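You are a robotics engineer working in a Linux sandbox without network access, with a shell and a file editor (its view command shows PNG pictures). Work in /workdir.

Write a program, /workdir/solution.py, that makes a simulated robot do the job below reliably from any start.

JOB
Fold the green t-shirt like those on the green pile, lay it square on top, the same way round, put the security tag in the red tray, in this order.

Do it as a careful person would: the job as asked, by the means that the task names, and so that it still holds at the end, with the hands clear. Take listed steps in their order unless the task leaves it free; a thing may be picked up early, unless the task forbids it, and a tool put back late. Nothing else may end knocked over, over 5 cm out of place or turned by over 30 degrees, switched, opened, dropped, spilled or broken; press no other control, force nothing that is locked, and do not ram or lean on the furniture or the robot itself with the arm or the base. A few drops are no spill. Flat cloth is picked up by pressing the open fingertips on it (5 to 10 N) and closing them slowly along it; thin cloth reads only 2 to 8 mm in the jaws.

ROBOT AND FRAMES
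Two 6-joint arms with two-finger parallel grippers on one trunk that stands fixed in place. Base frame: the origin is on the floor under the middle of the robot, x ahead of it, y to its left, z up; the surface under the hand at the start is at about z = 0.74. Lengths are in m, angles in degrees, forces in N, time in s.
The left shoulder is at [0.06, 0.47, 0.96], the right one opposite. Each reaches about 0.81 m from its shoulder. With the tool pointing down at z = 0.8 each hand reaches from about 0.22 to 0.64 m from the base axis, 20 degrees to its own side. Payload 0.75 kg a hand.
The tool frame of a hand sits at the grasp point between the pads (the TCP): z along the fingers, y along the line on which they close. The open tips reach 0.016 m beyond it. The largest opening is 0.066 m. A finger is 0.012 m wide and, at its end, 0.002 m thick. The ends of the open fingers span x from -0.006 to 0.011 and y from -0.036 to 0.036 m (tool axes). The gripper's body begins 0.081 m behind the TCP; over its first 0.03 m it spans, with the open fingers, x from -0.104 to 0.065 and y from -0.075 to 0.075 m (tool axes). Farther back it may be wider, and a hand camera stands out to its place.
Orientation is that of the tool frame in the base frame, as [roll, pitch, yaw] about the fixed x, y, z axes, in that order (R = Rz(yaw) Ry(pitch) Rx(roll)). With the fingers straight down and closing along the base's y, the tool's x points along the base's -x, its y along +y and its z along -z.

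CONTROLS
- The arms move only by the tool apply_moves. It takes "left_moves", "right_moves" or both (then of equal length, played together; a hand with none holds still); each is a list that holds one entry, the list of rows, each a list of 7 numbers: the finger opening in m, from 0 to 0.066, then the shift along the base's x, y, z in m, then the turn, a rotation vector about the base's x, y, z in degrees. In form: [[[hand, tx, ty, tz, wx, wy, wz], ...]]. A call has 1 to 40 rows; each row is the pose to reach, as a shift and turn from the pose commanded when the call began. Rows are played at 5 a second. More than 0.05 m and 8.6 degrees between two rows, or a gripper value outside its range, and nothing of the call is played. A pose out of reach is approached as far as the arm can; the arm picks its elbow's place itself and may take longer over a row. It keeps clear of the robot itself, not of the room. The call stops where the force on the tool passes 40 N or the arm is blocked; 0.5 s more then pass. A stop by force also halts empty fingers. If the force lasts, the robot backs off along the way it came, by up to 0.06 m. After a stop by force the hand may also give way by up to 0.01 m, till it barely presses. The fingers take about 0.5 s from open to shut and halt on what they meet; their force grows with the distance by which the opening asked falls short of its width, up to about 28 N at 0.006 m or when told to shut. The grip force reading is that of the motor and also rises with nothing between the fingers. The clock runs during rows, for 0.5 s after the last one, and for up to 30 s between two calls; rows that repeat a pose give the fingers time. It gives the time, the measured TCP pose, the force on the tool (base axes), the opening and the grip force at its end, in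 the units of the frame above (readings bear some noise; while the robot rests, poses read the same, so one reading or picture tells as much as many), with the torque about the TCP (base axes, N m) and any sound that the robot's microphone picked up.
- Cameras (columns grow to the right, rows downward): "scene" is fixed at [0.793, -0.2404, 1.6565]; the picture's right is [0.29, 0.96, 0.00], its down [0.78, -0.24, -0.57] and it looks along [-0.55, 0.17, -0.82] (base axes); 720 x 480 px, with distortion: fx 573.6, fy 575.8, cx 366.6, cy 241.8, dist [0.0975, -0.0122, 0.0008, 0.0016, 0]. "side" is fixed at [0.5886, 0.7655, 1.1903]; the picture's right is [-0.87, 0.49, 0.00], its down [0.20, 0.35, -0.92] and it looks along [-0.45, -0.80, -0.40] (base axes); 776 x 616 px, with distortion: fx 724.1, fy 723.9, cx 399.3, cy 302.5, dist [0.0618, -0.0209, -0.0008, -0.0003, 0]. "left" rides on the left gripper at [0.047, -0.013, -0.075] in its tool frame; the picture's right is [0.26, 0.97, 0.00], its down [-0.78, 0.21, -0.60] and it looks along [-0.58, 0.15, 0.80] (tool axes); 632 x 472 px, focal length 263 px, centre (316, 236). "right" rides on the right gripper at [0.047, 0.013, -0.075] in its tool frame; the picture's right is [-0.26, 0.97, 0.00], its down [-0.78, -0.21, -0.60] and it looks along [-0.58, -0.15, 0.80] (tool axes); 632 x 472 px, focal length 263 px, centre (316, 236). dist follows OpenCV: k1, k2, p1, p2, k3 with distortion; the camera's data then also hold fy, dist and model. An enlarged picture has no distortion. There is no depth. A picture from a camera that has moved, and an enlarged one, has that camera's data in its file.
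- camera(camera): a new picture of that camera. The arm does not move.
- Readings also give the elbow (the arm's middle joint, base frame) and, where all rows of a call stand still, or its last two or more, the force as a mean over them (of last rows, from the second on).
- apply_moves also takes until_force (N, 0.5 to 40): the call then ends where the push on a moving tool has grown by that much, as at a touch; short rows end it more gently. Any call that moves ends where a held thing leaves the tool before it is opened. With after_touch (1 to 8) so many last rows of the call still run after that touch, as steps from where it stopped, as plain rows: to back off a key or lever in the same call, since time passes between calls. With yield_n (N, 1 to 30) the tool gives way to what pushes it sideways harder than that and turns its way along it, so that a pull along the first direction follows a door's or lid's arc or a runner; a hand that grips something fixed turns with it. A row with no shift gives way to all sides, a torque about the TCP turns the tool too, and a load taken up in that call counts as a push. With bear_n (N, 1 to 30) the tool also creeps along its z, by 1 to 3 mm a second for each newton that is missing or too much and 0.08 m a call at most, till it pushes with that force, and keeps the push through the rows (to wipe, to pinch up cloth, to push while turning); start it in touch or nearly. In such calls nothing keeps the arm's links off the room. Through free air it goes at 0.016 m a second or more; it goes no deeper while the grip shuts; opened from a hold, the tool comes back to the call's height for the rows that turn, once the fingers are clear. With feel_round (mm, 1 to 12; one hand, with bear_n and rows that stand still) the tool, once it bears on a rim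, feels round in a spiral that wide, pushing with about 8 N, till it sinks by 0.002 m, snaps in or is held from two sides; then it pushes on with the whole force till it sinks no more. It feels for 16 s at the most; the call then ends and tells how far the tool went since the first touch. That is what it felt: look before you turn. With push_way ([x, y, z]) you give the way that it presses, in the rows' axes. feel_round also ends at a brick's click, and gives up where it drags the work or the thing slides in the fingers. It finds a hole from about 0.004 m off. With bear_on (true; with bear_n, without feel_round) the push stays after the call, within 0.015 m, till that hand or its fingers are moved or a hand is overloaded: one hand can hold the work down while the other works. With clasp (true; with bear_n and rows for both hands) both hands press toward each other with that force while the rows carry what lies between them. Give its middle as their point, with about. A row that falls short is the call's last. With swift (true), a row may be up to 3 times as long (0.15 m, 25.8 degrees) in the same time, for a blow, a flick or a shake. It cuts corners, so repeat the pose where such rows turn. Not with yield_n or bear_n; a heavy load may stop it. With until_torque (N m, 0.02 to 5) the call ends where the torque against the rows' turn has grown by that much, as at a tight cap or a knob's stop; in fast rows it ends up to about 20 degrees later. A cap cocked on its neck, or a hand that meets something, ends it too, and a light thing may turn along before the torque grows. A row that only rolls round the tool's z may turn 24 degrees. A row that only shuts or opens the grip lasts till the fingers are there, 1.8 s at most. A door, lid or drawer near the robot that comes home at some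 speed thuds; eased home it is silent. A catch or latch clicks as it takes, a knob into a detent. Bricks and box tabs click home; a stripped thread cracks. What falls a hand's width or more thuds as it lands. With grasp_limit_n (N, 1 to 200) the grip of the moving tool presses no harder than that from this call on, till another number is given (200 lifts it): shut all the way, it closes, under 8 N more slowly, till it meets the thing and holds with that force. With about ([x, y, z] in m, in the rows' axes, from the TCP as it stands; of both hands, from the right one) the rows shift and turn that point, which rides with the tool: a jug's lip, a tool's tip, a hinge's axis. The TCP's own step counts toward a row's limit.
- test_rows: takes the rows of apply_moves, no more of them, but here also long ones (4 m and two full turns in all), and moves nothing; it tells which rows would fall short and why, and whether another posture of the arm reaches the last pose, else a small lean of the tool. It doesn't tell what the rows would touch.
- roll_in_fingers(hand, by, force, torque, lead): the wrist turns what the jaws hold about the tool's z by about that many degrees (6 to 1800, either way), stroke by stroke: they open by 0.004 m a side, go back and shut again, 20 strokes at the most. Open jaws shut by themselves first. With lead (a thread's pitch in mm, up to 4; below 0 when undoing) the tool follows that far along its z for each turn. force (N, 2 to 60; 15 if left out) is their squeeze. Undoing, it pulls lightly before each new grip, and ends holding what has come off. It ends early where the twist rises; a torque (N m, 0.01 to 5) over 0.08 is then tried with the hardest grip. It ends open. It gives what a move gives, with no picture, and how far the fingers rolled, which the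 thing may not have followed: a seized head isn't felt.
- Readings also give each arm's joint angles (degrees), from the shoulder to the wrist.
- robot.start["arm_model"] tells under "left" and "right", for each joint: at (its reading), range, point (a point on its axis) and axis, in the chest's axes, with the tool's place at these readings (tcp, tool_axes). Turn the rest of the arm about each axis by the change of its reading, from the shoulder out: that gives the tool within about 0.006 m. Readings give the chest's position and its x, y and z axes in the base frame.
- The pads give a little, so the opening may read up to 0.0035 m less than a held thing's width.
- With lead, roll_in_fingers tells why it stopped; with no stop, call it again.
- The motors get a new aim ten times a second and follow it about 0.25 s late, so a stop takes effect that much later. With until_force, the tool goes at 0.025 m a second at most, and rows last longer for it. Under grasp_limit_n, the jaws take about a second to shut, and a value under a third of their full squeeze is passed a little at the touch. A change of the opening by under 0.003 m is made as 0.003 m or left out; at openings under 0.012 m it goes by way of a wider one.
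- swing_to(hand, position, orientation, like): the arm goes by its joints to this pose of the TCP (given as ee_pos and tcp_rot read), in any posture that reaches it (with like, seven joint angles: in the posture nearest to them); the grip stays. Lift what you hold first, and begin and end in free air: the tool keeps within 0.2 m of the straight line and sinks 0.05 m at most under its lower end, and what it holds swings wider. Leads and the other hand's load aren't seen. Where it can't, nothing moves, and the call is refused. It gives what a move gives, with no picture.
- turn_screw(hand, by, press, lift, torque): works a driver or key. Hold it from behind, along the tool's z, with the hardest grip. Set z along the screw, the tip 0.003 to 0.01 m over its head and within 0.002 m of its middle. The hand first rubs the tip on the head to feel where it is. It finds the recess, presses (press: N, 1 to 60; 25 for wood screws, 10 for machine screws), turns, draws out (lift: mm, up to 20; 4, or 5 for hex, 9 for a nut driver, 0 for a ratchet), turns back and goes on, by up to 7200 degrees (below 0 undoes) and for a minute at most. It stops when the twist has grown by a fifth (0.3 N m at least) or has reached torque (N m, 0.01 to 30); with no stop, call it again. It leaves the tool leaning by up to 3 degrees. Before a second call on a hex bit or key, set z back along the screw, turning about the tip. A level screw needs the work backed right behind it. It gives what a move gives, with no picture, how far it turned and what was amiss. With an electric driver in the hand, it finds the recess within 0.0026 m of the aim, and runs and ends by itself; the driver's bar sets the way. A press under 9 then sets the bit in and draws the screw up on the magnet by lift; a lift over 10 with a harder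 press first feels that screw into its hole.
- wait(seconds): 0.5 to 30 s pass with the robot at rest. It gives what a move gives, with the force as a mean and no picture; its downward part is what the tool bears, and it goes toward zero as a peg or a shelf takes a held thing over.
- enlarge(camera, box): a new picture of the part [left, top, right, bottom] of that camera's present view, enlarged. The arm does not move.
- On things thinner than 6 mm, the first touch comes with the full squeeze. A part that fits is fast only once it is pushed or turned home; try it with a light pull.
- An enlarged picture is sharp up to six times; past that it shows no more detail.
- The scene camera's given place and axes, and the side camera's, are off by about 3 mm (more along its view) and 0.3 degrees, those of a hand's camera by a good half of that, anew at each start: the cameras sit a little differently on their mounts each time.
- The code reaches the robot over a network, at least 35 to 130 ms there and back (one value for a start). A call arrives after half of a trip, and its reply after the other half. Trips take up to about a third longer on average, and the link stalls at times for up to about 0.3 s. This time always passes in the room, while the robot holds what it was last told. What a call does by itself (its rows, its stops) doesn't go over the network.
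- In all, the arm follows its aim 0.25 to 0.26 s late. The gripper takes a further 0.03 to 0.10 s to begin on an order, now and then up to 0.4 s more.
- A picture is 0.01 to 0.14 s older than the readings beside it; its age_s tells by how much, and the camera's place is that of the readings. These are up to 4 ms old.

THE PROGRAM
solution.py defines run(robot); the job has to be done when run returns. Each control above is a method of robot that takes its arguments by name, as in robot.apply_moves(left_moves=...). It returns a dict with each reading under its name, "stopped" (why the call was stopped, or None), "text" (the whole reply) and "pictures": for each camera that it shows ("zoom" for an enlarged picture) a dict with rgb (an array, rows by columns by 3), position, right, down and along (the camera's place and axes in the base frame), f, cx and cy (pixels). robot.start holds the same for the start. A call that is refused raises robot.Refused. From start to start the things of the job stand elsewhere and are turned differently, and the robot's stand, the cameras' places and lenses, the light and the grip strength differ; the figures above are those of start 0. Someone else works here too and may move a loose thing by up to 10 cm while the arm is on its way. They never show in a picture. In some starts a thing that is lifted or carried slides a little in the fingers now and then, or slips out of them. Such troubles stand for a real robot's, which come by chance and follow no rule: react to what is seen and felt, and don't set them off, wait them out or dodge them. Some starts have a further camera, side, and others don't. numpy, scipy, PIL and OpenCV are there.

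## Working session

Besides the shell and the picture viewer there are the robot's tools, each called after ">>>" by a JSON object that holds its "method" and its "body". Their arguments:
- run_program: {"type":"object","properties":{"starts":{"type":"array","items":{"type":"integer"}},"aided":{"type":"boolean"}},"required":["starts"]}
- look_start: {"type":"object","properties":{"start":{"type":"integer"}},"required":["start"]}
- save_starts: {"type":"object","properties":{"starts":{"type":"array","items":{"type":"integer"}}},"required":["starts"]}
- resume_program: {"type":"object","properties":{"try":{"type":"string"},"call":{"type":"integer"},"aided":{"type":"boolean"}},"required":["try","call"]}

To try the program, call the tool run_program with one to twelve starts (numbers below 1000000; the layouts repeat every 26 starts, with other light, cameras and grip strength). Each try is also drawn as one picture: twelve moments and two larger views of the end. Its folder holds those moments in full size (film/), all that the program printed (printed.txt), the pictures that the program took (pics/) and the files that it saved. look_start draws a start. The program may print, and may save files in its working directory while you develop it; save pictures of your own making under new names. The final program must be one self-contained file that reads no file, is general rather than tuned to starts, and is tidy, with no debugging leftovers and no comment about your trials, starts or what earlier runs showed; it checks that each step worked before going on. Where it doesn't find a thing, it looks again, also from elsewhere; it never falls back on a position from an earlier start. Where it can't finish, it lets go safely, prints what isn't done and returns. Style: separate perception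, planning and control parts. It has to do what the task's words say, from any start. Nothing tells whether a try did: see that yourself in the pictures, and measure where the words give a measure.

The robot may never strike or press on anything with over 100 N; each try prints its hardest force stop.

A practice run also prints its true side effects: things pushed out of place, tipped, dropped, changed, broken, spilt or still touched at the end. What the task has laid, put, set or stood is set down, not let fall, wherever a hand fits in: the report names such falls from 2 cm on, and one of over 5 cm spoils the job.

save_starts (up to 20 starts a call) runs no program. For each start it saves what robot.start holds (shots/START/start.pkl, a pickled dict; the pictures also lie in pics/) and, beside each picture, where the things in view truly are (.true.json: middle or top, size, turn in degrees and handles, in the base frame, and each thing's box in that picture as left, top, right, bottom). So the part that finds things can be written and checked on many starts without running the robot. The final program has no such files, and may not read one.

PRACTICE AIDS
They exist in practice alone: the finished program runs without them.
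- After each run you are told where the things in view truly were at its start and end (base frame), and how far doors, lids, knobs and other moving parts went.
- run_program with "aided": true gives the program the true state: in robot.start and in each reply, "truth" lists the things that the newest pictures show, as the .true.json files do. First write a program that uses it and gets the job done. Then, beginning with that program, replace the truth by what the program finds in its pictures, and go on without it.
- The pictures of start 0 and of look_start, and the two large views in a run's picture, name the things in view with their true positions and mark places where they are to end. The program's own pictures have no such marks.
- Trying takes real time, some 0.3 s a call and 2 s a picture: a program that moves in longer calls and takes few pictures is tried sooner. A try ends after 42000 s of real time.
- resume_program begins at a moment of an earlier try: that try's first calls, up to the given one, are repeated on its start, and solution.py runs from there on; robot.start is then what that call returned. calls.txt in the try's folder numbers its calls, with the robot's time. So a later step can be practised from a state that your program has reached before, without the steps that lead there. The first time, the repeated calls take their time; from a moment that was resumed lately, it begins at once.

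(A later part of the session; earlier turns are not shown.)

View /workdir/view/a.png

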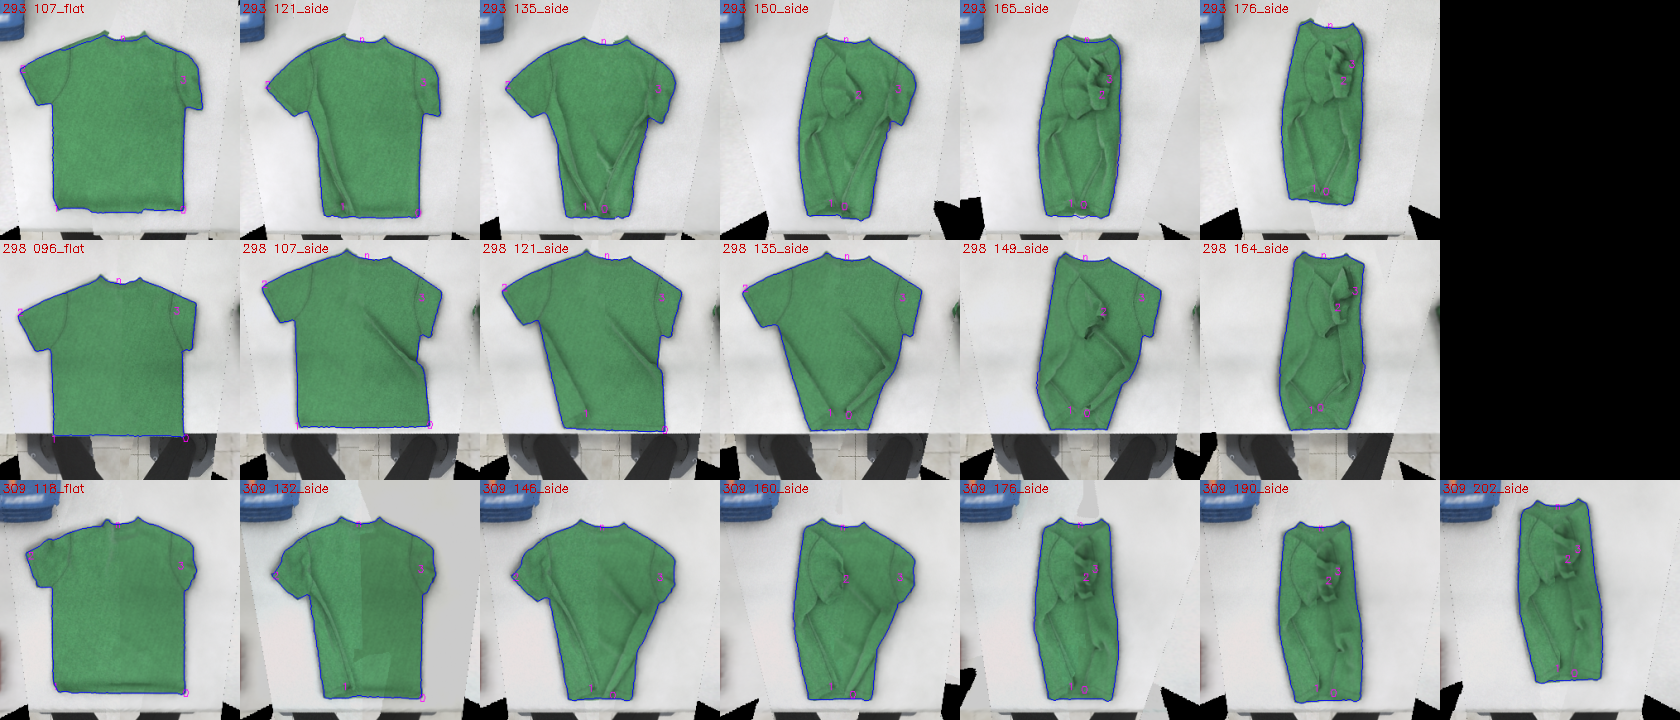

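```bash
cd /workdir && wc -l src/* && cat src/c_plan.py
```

```text
   183 src/a_geometry.py
   582 src/b_vision.py
   522 src/c_plan.py
   300 src/d_control.py
   485 src/e_job.py
  2072 total


# ======================================================================
# Planning: postures
# ======================================================================

Pinch = namedtuple("Pinch", "hand spot yaw lean cost goal", defaults=(None,))
Hold = namedtuple("Hold", "tip yaw lean lean_to", defaults=(None, 0.0, None))
Box = namedtuple("Box", "frame size top")
GRIPPER_EDGES = {-0.081: [(-0.104, -0.075), (-0.104, 0.075), (0.065, 0.075), (0.065, -0.075), (-0.104, -0.075)],
                 -0.06: [(0.07, -0.035), (0.07, 0.035)]}
GRIPPER_BODY = np.array([at(point, z) for z, corners in GRIPPER_EDGES.items() for point in along_path(corners, 0.03)])
OPEN_FINGERS = np.array([(0.0, side * y, z) for side in (1, -1) for y, z in ((0.036, TIP), (0.05, -0.02))])
STAND_X = 0.195             # the gripper's body has to stay ahead of the robot's stand
NEAREST_X = 0.27            # and so do fingertips that are low and close along x
PILE_GYRATION = 0.08        # the mean distance of the pile's friction from its middle


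def looking(position, target, yaw, inset=3.0):
    """The tool pose at a position that has a target some degrees inside the clear part of its camera's picture."""
    sight = np.asarray(target) - position
    lean = np.degrees(np.arctan2(np.hypot(sight[0], sight[1]), -sight[2]))
    return Pose(np.asarray(position, float), tool(yaw, lean, bearing(sight)) @ rot_y(inset))


def drawn_in(hand, point, radius):
    """A point, drawn toward a hand's shoulder until it lies within a radius of it."""
    beyond = max(reach(hand, point) - radius, 0.0)
    return np.asarray(point, float) - at(beyond * direction(heading(hand, point)), 0.0)


def overhead_poses(pile, along):
    """Two poses of the right hand whose camera looks down across the pile, as steeply as the reach allows."""
    points = [at(placed([along, aside], pile), 1.11) for aside in (0.04, -0.08)]
    target = at(placed([along, 0.0], pile), PILE_TOP)
    for radius in np.arange(0.54, 0.37, -0.02):
        shift = min((drawn_in("right", point, radius) - point for point in points), key=lambda shift: shift[0])
        poses = [looking(point + shift, target, pile[2] + 15.0, 4.0) for point in points]
        if min(leeway("right", pose) for pose in poses) > 4.0:
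            break
    return poses


def lookouts(x, y):
    """Two sets of Holds from which the hands that reach there see a place from above."""
    hands = [hand for hand in HANDS if y * SIDE[hand] > -0.2]
    if len(hands) == 2:
        return [{hand: Hold((x, y + 0.19 * SIDE[hand], z), -98.0 * SIDE[hand], lean) for hand in hands}
                for z, lean in ((1.08, 0.0), (1.11, 27.0))]
    return [{hand: Hold((max(x - 0.06, 0.3), y - aside * SIDE[hand], 1.08), yaw * SIDE[hand]) for hand in hands}
            for aside, yaw in ((-0.09, -60.0), (0.07, 30.0))]


def survey_poses(hand):
    """Varied postures from which a hand's camera sees the table."""
    side = SIDE[hand]
    places = (((0.34, 0.16, 1.17), (0.42, 0.05), 0), ((0.30, 0.34, 1.12), (0.48, 0.15), -35),
              ((0.34, 0.52, 1.15), (0.38, 0.35), 10), ((0.52, 0.46, 1.12), (0.60, 0.42), 0),
              ((0.50, 0.26, 1.06), (0.47, 0.28), -45), ((0.40, 0.30, 1.05), (0.38, 0.12), 25),
              ((0.45, 0.17, 1.15), (0.62, 0.08), 0))
    poses = [looking(np.array([p[0], side * p[1], p[2]]), at((t[0], side * t[1]), TABLE_Z), side * yaw)
             for p, t, yaw in places]
    return poses + [carrying(hand, np.array([0.46, side * y, 1.09]), -98.0 * side, lean)
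                    for y, lean in ((0.21, 0.0), (0.36, 20.0))]


def tip_pose(tip, R):
    return Pose(np.asarray(tip, float) - TIP * R[:, 2], R)


def pinch_at(hand, spot, yaws=None, slack=90.0, best_lean=5.0):
    """The Pinch with both fingertips on a spot, turned within slack of one of some yaws; None if out of reach."""
    outward = heading(hand, spot)
    if reach(hand, spot) > 0.76:
        return None
    options = []
    for wish in (outward, outward + 180.0) if yaws is None else yaws:
        for off in np.arange(-slack, slack + 0.1, 10.0):
            turn = wrap(wish + off - outward)
            if abs(turn) < 125.0:
                options += [(abs(lean - best_lean) / 30.0 + abs(off) / slack + abs(turn) / 300.0, outward + turn, lean)
                            for lean in np.arange(-30.0, 45.1, 5.0)]
    for cost, yaw, lean in sorted(options):
        if min(leeway(hand, tip_pose(at(spot, TABLE_Z + z), tool(yaw, lean))) for z in (-0.003, 0.04)) > 1.0:
            return Pinch(hand, at(spot, TABLE_Z), yaw, lean, cost)
    return None


def pinch_pair(spots, closing):
    """Pinches of both hands that close along a heading and lean apart as far as the grippers need; or None."""
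    needed = (0.238 - distance(*spots.values())) / 0.0022
    turns = (90.0,) if needed > 0.0 else (90.0, -90.0)
    yaws = {hand: [closing - turn * SIDE[hand] for turn in turns] for hand in HANDS}
    for best_lean in np.arange(5.0, 40.1, 5.0):
        pinches = [pinch_at(hand, spots[hand], yaws[hand], 30.0, best_lean) for hand in HANDS]
        if None not in pinches and sum(pinch.lean for pinch in pinches) >= needed:
            return pinches
    return None


def leaning_apart(hand, tip, axis, ahead=0.0):
    """The Hold at a point that closes along an axis, its fingers pointing toward the other hand and ahead."""
    for inward in (30.0, 25.0, 20.0, 15.0):
        lean = np.array([ahead, -SIDE[hand] * inward])
        hold = Hold(tip, axis - 90.0 * SIDE[hand], float(np.linalg.norm(lean)), axis + bearing(lean))
        if leeway(hand, carrying(hand, *hold)) > 1.0:
            break
    return hold


def pressing(start, end, z, turn=0.0):
    """The nearer hand and its poses, fingertips level, that go from one point to another as they turn."""
    _, hand, outward = min(max((reach(hand, point), hand, heading(hand, point)) for point in (start, end))
                           for hand in HANDS)
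    poses = []
    for part in np.linspace(0.0, 1.0, 5):
        options = [tip_pose(at(start + (end - start) * part, z), tool(outward + (part - 0.5) * turn, lean))
                   for lean in np.arange(0.0, 45.1, 5.0)]
        options = [pose for pose in options
                   if min(leeway(hand, pose), leeway(hand, Pose(pose.p + 0.03 * UP, pose.R))) > 2.0]
        if not options:
            raise Trouble("a thing to be slid is out of reach")
        poses.append(options[0])
    return hand, poses


def shoving(frame, point, normal):
    """The right hand's pose, low at a point of a frame, that faces along a normal; None if it does not fit."""
    for lean in (15.0, 10.0, 5.0, 0.0):
        pose = tip_pose(at(placed(point, frame), TABLE_Z + 0.013), tool(frame[2] + normal, lean))
        if leeway("right", pose) > 2.0 and (GRIPPER_BODY @ pose.R[0]).min() + pose.p[0] > STAND_X:
            return pose
    return None


def pile_push(pile, goal, tag):
    """The frame nearest to a goal that a push on a side takes the pile to, and the hand's poses; None if none helps.

    The pile follows the two fingertips as long as the force that its motion asks for passes between them.
    Errors count more where they cannot be undone: the hand reaches neither the far side of the pile,
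    nor its left side from afar, nor its near side close to the robot's stand."""
    def error(frame):
        ahead, left = frame[:2] - goal[:2] + [0.006 + 0.06 * distance(frame[:2], pile[:2]), 0.0]
        weight = np.interp(reach("right", frame[:2] + [0.0, 0.125]), (0.62, 0.7), (1.0, 3.0))
        cornered = max(min(0.43, goal[0] - 0.02) - frame[0], 0.0)
        return np.hypot(ahead, max(weight * left, -left)) + 3.0 * cornered + abs(wrap(frame[2] - goal[2])) / 600.0

    options = []
    pushes = product((0, -90, 90), range(-24, 25, 8), np.geomspace(0.015, 0.17, 9), range(-30, 31, 5))
    for normal, slant, length, turn in pushes:
        depth, width = np.array(PILE_SIZE if normal == 0 else PILE_SIZE[::-1]) / 2
        ahead, aside = direction(slant)
        lever = -(depth * aside + PILE_GYRATION ** 2 * np.radians(turn) / length) / ahead
        frames = [frame_from(np.r_[part * length * direction(normal + slant + part * turn / 2), part * turn], pile)
                  for part in ((0.0, 0.33, 0.67, 1.0) if abs(lever) < width - 0.025 else ())]
        if frames and error(frames[-1]) < error(pile) - 0.008:
            points = [placed([out - depth, np.clip(lever, 0.05 - width, width - 0.05)], (0.0, 0.0, normal))
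                      for out in (-0.03, -0.002)]
            options.append((error(frames[-1]) + 0.1 * abs(lever), frames, points, normal))
    for _, frames, (outside, touch), normal in sorted(options, key=lambda option: option[0]):
        way = [(pile, outside)] + [(frame, touch) for frame in frames] + [(frames[-1], outside)]
        poses = [shoving(frame, point, normal) for frame, point in way]
        swept = hull(rectangle(*PILE_SIZE, frames[1]), rectangle(*PILE_SIZE, frames[-1]))
        if (None not in poses and min(distance(pose.p[:2], tag[:2]) for pose in poses) > TAG_RADIUS + 0.045
                and gap(swept, tag[None, :2]) > TAG_RADIUS):
            return frames[-1], poses
    return None


def reaches(hand, tip):
    return leeway(hand, carrying(hand, tip, heading(hand, tip))) > 1.0


def carrying(hand, tip, yaw, lean=0.0, lean_to=None):
    return within_reach(hand, tip, tool(yaw, lean, lean_to))


def raised(hand, pose, by, aside=(0.0, 0.0)):
    """A pose that much higher, drawn toward the shoulder as far as the reach asks."""
    inward = -at(direction(heading(hand, pose.p)), 0.0)
    poses = [Pose(pose.p + at(aside, by) + back * inward, pose.R) for back in np.arange(0.0, by + 0.01, 0.005)]
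    return max(poses, key=lambda pose: min(leeway(hand, pose), 2.0))


def halfway(hand, start, end):
    """The pose between two others, turned the way round that the wrist can go."""
    return Pose((start.p + end.p) / 2, forward(hand, (inverse(hand, start) + inverse(hand, end)) / 2).R)


def within_reach(hand, tip, wish):
    """The pose with the fingertips at a point, leaning outward from the one wished as far as the reach asks."""
    outward = heading(hand, tip)
    best, most = None, -np.inf
    for tilt in sorted(np.arange(-40.0, 111.0, 5.0), key=abs):
        pose = tip_pose(tip, turn_matrix(at(-across(direction(outward)), 0.0) * tilt) @ wish)
        room = min(leeway(hand, pose), 1000.0 * (clearance(pose) - TABLE_Z))
        if room > 3.0:
            return pose
        shortfall = room - 1000.0 * max(0.0, distance(pose.p - WRIST * pose.R[:, 2], SHOULDER[hand]) - 0.6)
        if shortfall > most:
            best, most = pose, shortfall
    return best


def clearance(pose):
    """The height of the lowest point of the gripper's body and camera."""
    return float((GRIPPER_BODY @ pose.R[2]).min() + pose.p[2])


def crowding(pose, box):
    """How far the gripper and its open fingers come into the room around a Box, or into the robot's stand."""
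    points = np.vstack([GRIPPER_BODY, OPEN_FINGERS]) @ pose.R.T + pose.p
    outside = (np.abs(seen_from(points[:, :2], box.frame)) - np.array(box.size[:2]) / 2).max(1)
    return max(np.minimum(0.025 - outside, box.top + 0.02 - points[:, 2]).max(), STAND_X - points[:, 0].min(), 0.0)


def level_holds(hand, way, boxes, closing=None):
    """Holds of one lean in which a hand fits between Boxes at the points of a way and turns little on it.

    At the last point the fingers close along the heading given."""
    def cost(point, yaw, lean):
        pose = tip_pose(point, tool(yaw, lean))
        return 200.0 * max(crowding(pose, box) for box in boxes) + max(0.0, 3.0 - leeway(hand, pose))

    yaws = heading(hand, np.mean(way, axis=0)) + np.arange(-135.0, 136.0, 15.0)
    turning = ((yaws[:, None] - yaws) / 60.0) ** 2
    options = []
    for lean in (0.0, 10.0, 20.0, -15.0):
        totals, chains = abs(lean) / 30.0 + np.abs(yaws - yaws.mean()) / 400.0, [[] for _ in yaws]
        for point in way:
            chains = [chains[before] + [Hold(point, yaw, lean)]
                      for before, yaw in zip((totals + turning).argmin(1), yaws)]
            totals = (totals + turning).min(1) + [cost(point, yaw, lean) for yaw in yaws]
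        if closing is not None:
            totals += np.abs((yaws - closing) % 180.0 - 90.0) / 40.0
        options.append((totals.min(), chains[totals.argmin()]))
    return min(options, key=lambda option: option[0])[1]


def arc(start, end, rise, count=6):
    """Points on a flattened half circle from one point to another."""
    return [start + (end - start) * (1 - np.cos(angle)) / 2 + UP * rise * np.sin(angle)
            for angle in np.linspace(0.0, np.pi, count + 1)[1:]]


# ======================================================================
# Planning: the use of the table
# ======================================================================

SHIRT_OUTLINE = both_halves(HALF_SHIRT)
BODY_OUTLINE = both_halves(HALF_SHIRT[[0, 1, 2, 3, 4, 7, 8, 9]])
TABLE_LENGTH = 1.29
FOOT = PILE_SIZE[0] / 2 + 0.04      # the hanging package is let down this far ahead of the middle of the pile


def hull(*polygons):
    return cv2.convexHull(np.vstack(polygons).astype(np.float32))[:, 0].astype(float)


def gap(polygon, other):
    """The least distance from a polygon to the outline of another; negative where they overlap."""
    contour = np.asarray(polygon, np.float32) * 1000.0
    return min(-cv2.pointPolygonTest(contour, tuple(1000.0 * point), True)
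               for point in along_path(np.vstack([other, other[:1]]))) / 1000.0


class Table:
    """Where the shirt is worked on, and where the other things stand meanwhile."""

    def __init__(self, near_edge, left_edge):
        self.near, self.left, self.right = near_edge, left_edge, left_edge - TABLE_LENGTH
        self.y = min(max(0.015, self.right + 0.55), left_edge - 0.41)
        hem = max(near_edge + 0.012, NEAREST_X) if near_edge < 0.285 else NEAREST_X
        self.spread = np.array([hem + SHIRT_LENGTH, self.y, 0.0])
        self.turning = np.array([max(0.385, near_edge + 0.145), self.y + 0.13, -38.0])
        self.lifting = np.r_[max(0.385, near_edge + 0.08), self.turning[1:]]
        self.swept = hull(placed(SHIRT_OUTLINE, self.spread), rectangle(0.02, 0.38, (NEAREST_X, self.y, 0.0)))

    def tray_berth(self, tray):
        """Where the tray is out of the shirt's way; None if it is so already."""
        taken = hull(self.swept, self.turning[:2] + 0.15 * RIM)
        if tray[1] > self.y and gap(taken, rectangle(*TRAY_SIZE[:2], tray)) > 0.04:
            return None
        return np.array([max(self.near + 0.1, 0.33), min(self.left - 0.07, self.y + 0.38), 0.0])

    def pile_berth(self, pile):
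        """Where the pile is out of the shirt's way: as near its place as may be."""
        for y in np.arange(pile[1], min(pile[1], self.right + 0.125) - 0.005, -0.01):
            berth = np.array([pile[0], y, pile[2]])
            if gap(self.swept, rectangle(*PILE_SIZE, berth)) > 0.025:
                break
        return berth

    def pile_dock(self, pile, package=None, pinch=None):
        """The nearest place for the pile at which both hands can lay the folded shirt on it.

        It leaves room for the package, a polygon, and for the right hand's Pinch on it."""
        package = rectangle(*PILE_SIZE, self.lifting) if package is None else package
        nearest = max(self.near + 0.105, 0.412)
        places = map(np.array, product(nearest + np.arange(0.0, 0.1, 0.02), np.arange(-0.24, -0.1, 0.01),
                                       {max(pile[2], least) for least in (-10.0, 0.0, 10.0)}))
        gripper = pinch and tip_pose(pinch.spot, tool(pinch.yaw, pinch.lean))

        def shortfall(place):
            strain = max(reach("left", placed([FOOT, 0.07], place)) - 0.735, 0.0)
            crowded = crowding(gripper, Box(place, PILE_SIZE, PILE_TOP)) if gripper else 0.0
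            return strain + crowded + max(0.03 - gap(package, rectangle(*PILE_SIZE, place)), 0.0)

        return min(places, key=lambda place: 20.0 * shortfall(place) + distance(place[:2], pile[:2])
                   + abs(place[2] - pile[2]) / 150.0)

    def tag_berth(self, tag, piles):
        """The nearest spot where the tag is clear of the shirt and of the pile's way; None if it is so already."""
        taken = (self.swept, hull(*[rectangle(PILE_SIZE[0] + 0.03, PILE_SIZE[1] + 0.03, pile) for pile in piles]))

        def room(spot):
            return min(gap(polygon, spot + TAG_RADIUS * RIM) for polygon in taken)

        if room(tag[:2]) > 0.045:
            return None
        spots = [np.array([x, y]) for x in np.arange(max(self.near + 0.04, 0.29), 0.6, 0.02)
                 for y in np.arange(max(self.right + 0.05, -0.75), -0.25, 0.02)]
        return min(spots, key=lambda spot: 20.0 * max(0.065 - room(spot), 0.0) + distance(spot, tag[:2]))

    def tag_leg(self, tag, tray, pile):
        """The hand that moves the tag next, and whereto: the tray, or a spot where the other hand takes over."""
        both = {hand: max(reach(hand, tag), reach(hand, tray)) for hand in HANDS}
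        if min(both.values()) < 0.62:
            return min(both, key=both.get), tray
        margins = ((rectangle(*PILE_SIZE, pile), 0.1), (rectangle(*TRAY_SIZE[:2], tray), 0.04))

        def cost(spot):
            crowded = sum(max(margin - gap(polygon, spot + TAG_RADIUS * RIM), 0.0) for polygon, margin in margins)
            return max(reach("left", spot), reach("right", spot), 0.56) + 3.0 * crowded

        spots = map(np.array, product(np.arange(max(self.near + 0.06, 0.31), 0.5, 0.02), np.arange(-0.14, 0.15, 0.02)))
        return nearer_hand(tag), min(spots, key=cost)

    def tag_way(self, hand, start, goal, pile, tray):
        """Points from table to table that lead low round the pile if there is room, else over it; both are Boxes."""
        outline = rectangle(*PILE_SIZE, pile.frame)
        usable = [corner for corner in rectangle(PILE_SIZE[0] + 0.13, PILE_SIZE[1] + 0.13, pile.frame)
                  if corner[0] > max(self.near + 0.02, NEAREST_X + 0.01) and reach(hand, corner) < 0.69]
        ways = [np.array([start[:2], *via, goal[:2]])
                for via in [[]] + [[a] for a in usable] + [[a, b] for a in usable for b in usable if a is not b]]
        least = min(0.05, gap(outline, ways[0][:1]) - 0.002)
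        way = min((way for way in ways if gap(outline, np.vstack([way, way[::-1]])) > least),
                  key=lambda way: np.linalg.norm(np.diff(way, axis=0), axis=1).sum(), default=None)
        points, z = along_path(ways[0] if way is None else way, 0.04), TABLE_Z + 0.028
        if gap(rectangle(*TRAY_SIZE[:2], tray.frame), points) < 0.05:
            z = tray.top + 0.021
        if way is None:
            z = pile.top + 0.02
        return [at(start, TABLE_Z + 0.003)] + [at(point, z) for point in points] + [at(goal, TABLE_Z + 0.009)]


# ======================================================================
# Planning: how the shirt is folded
# ======================================================================

# A part of the shirt's side: how far it goes from the collar, where it is best taken, and how much that counts.
Part = namedtuple("Part", "low best weight")
SLEEVE, ANYWHERE = Part(-0.22, -0.12, 0.35), Part(-0.6, -0.2, 0.0)


def farthest_for_both(y, span, z):
    """The largest x at which both hands reach their ends of a span."""
    return next((x for x in np.arange(0.74, 0.4, -0.01)
                 if all(reaches(hand, np.array([x, y + SIDE[hand] * span / 2, z])) for hand in HANDS)), 0.4)


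def tip_pinch(cloth, hand, tip):
    return pinch_at(hand, tip + 0.012 * cloth.inward(tip))


def hem_pinches(cloth, hem):
    """Pinches at both corners of the spread shirt's hem."""
    corners = {hand: cloth.corner(np.r_[placed([0.0, SIDE[hand] * HEM_WIDTH / 2], hem), hem[2]],
                                  np.array([-1.0, SIDE[hand]])) for hand in HANDS}
    return pinch_pair({hand: placed([0.01, -0.02 * SIDE[hand]], (*corners[hand], hem[2])) for hand in HANDS}, hem[2])


def hem_to_lift(cloth):
    """The frame of the hem, if it lies straight and toward the robot, or to one side where both hands reach it."""
    hems = [hem for misfit, hem in cloth.hems() if misfit < HEM_MISFIT]
    facing = [hem for hem in hems if abs(wrap(hem[2])) < 40.0]
    aside = [hem for hem in hems
             if not facing and cloth.area > 0.09 and abs(wrap(hem[2])) < 110.0 and hem_pinches(cloth, hem)]
    return next(iter(facing + aside), None)


def end_spots(cloth, frame, u, way, inset):
    """Spots in a frame, just inside both corners of the end of a strip that lies one way from u."""
    sides = {hand: cloth.edge(frame, (u, 0.0), (0.0, SIDE[hand]))[1] for hand in HANDS}
    margin = np.interp(sides["left"] - sides["right"], (0.115, 0.141, 0.175, 0.193), (0.004, 0.017, 0.017, 0.024))
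    starts = {hand: (u - 0.04 * way, sides[hand] - margin * SIDE[hand]) for hand in HANDS}
    return {hand: cloth.edge(frame, starts[hand], (way, 0.0)) - [inset * way, 0.0] for hand in HANDS}


def corner_fold(cloth, frame, side, near_edge):
    """A list with the Pinch and goal that fold in the hem's corner on one side; empty if it does not stand out."""
    def side_spot(u):
        return cloth.edge(frame, (u, 0.0), (0.0, side)) - [0.0, 0.011 * side]

    hem = cloth.edge(frame, side_spot(-0.33) - [0.0, 0.015 * side], (-1.0, 0.0))
    u, v = side_spot(hem[0] + max(0.02, max(near_edge + 0.018, NEAREST_X) - placed(hem, frame)[0]))
    if u > -0.35 or side * v < FOLD + 0.01:
        return []
    return [taken_to(pinch_at(HANDS[::side][0], placed([u, v], frame), [frame[2]], 40.0),
                     placed([u + FORWARD, side * HEM_FOLDED - v], frame), 0.018)]


FORWARD = 0.025


def side_fold(cloth, frame, side, near_edge, part):
    """The same for what stands out on a Part of one side."""
    local = seen_from(cloth.outline, frame)
    within = (part.low < local[:, 0]) & (cloth.outline[:, 0] > near_edge + 0.018)
    out = np.where(within, side * local[:, 1] - FOLD, -1.0)
    if out.max() < 0.017:
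        return []
    merit = out - part.weight * np.abs(local[:, 0] - part.best)
    options = []
    for index in [i for i in np.argsort(-merit) if out[i] > 0.4 * out.max()][:240:4]:
        spot = cloth.outline[index] + 0.011 * cloth.inward(cloth.outline[index])
        u, v = seen_from(spot, frame)
        for back, hand in product((0.0, 0.015, 0.03), HANDS):
            goal = np.maximum(placed([u - back, side * (2 * FOLD + 0.005) - v], frame), [NEAREST_X, -1.0])
            pinch = reaches(hand, at(goal, TABLE_Z + 0.03)) and pinch_at(hand, spot, (frame[2], frame[2] + 180.0), 60.0)
            if pinch:
                cost = 0.008 * pinch.cost + 0.15 * max(0.0, reach(hand, goal) - 0.62) + 0.4 * back
                options.append((cost - merit[index], taken_to(pinch, goal, 0.03 if side < 0 else 0.018)))
        if len(options) > 12:
            break
    return [min(options, key=lambda option: option[0])[1]] if options else []


def sleeve_tuck(frame, side, extent):
    """The same for the end of a sleeve that lay turned in, stood out only so far, and points outward after the fold."""
    end = min(2 * FOLD + HALF_SHIRT[:, 1].max() - 2 * extent, FOLD)
    if end < FOLD - 0.035 or extent < HEM_WIDTH / 2 - 0.02:
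        return []
    pinch = pinch_at(HANDS[::side][0], placed([-0.115, side * (end - 0.018)], frame), [frame[2]], 60.0)
    return [taken_to(pinch, placed([-0.12, side * 0.025], frame), 0.03)] if pinch else []


def taken_to(pinch, goal, height):
    return pinch and pinch._replace(goal=at(goal, TABLE_Z + height))


def end_pinches(cloth, frame, u, way, inset, nearest=NEAREST_X):
    """Pinches of both hands at the corners of the end of a strip; None if there are none."""
    spots = {hand: placed(spot, frame) for hand, spot in end_spots(cloth, frame, u, way, inset).items()}
    return pinch_pair({hand: np.maximum(spot, [nearest, -1.0]) for hand, spot in spots.items()}, frame[2])


def fold_path(pinch, start):
    """The Holds by which a hand takes what it has pinched at a point over to its goal."""
    rise = max(0.4 * distance(start, pinch.goal), 0.025)
    return [Hold(point, pinch.yaw, pinch.lean) for point in arc(start, pinch.goal, rise)]


def half_fold(cloth, frame, pinches):
    """The Holds by which both hands take the hem that they pinch over to the shoulders."""
    hems, shoulders = end_spots(cloth, frame, -0.38, -1, 0.01), end_spots(cloth, frame, -0.07, 1, 0.042)
    held = {pinch.hand: seen_from(pinch.spot[:2], frame) for pinch in pinches}
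    loose_end = np.mean([held[hand][0] - hems[hand][0] for hand in HANDS])
    middle = (shoulders["left"] + shoulders["right"]) / 2 - [loose_end, 0.0]
    half = (held["left"][1] - held["right"][1]) / 2
    back = np.clip(placed(middle, frame)[0] - 0.645, 0.0, 0.1)
    paths = {}
    for hand in HANDS:
        start = at(np.maximum(placed(held[hand] - [back, 0.0], frame), [NEAREST_X + 0.004, -1.0]), TABLE_Z + 0.015)
        goal = at(placed(middle + [-back, SIDE[hand] * half], frame), TABLE_Z + 0.025)
        paths[hand] = [leaning_apart(hand, point, frame[2], -12.0 if point[0] < NEAREST_X + 0.05 else 0.0)
                       for point in [start] + arc(start, goal, 0.15, 8)]
    return paths


class Transfer:
    """The Holds by which both hands lift a package by its crease and draw it onto the pile from beyond."""

    def __init__(self, package, size, pinches):
        left, right = (seen_from(pinch.spot[:2], package) for pinch in pinches)
        (self.u, self.v), (self.skew, self.half) = (left + right) / 2, (left - right) / 2
        self.package, self.length = package, size[0] / 2 + self.u
        self.high = PILE_TOP + self.length + 0.025

    def holds(self, stages):
        """A stage gives a frame, the hands' place along it, their height, and how far the held end is turned over."""
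        def hold(hand, frame, u, z, over):
            along, above = SIDE[hand] * self.skew * direction(over)
            spot = placed([u + along, self.v + SIDE[hand] * self.half], frame)
            return leaning_apart(hand, at(spot, z + above), frame[2])

        return {hand: [hold(hand, *stage) for stage in stages] for hand in HANDS}

    def lift(self, pile):
        back = self.u - 0.3 * self.length
        between = np.r_[placed([back, 0.0], self.package) + placed([FOOT, 0.0], pile), self.package[2] + pile[2]] / 2
        rising = [(self.package, self.u - part * self.length, TABLE_Z + rise * self.length, over)
                  for part, rise, over in ((0.02, 0.2, 30), (0.15, 0.65, 70), (0.4, 1.0, 90))]
        hanging = [(frame, u, self.high, 90) for frame, u in ((self.package, back), (between, 0.0), (pile, FOOT))]
        return self.holds(rising + hanging)

    def lay(self, pile):
        touch, end = PILE_TOP + self.length - 0.02, 0.018 - self.length / 2
        return self.holds([(pile, *stage) for stage in (
            (0.14, touch, 90), (0.105, touch - 0.03, 95), (0.04, touch - 0.04, 110), (-0.03, PILE_TOP + 0.105, 125),
            (end + 0.012, PILE_TOP + 0.04, 160), (end, PILE_TOP + 0.012, 180))])


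def collar_offset(top, pile):
    """How far to the left of the pile's middle line the collar of its top shirt lies."""
    return seen_from(placed([PILE_SIZE[0] / 2, 0.0], top), pile)[1]


def collar_slide(top, pile):
    """A spot on the chest of the top shirt, and whereto it is slid to bring the collar onto the pile's middle line."""
    spot = placed([0.03, 0.0], top)
    return spot, spot - collar_offset(top, pile) * across(direction(pile[2]))
```

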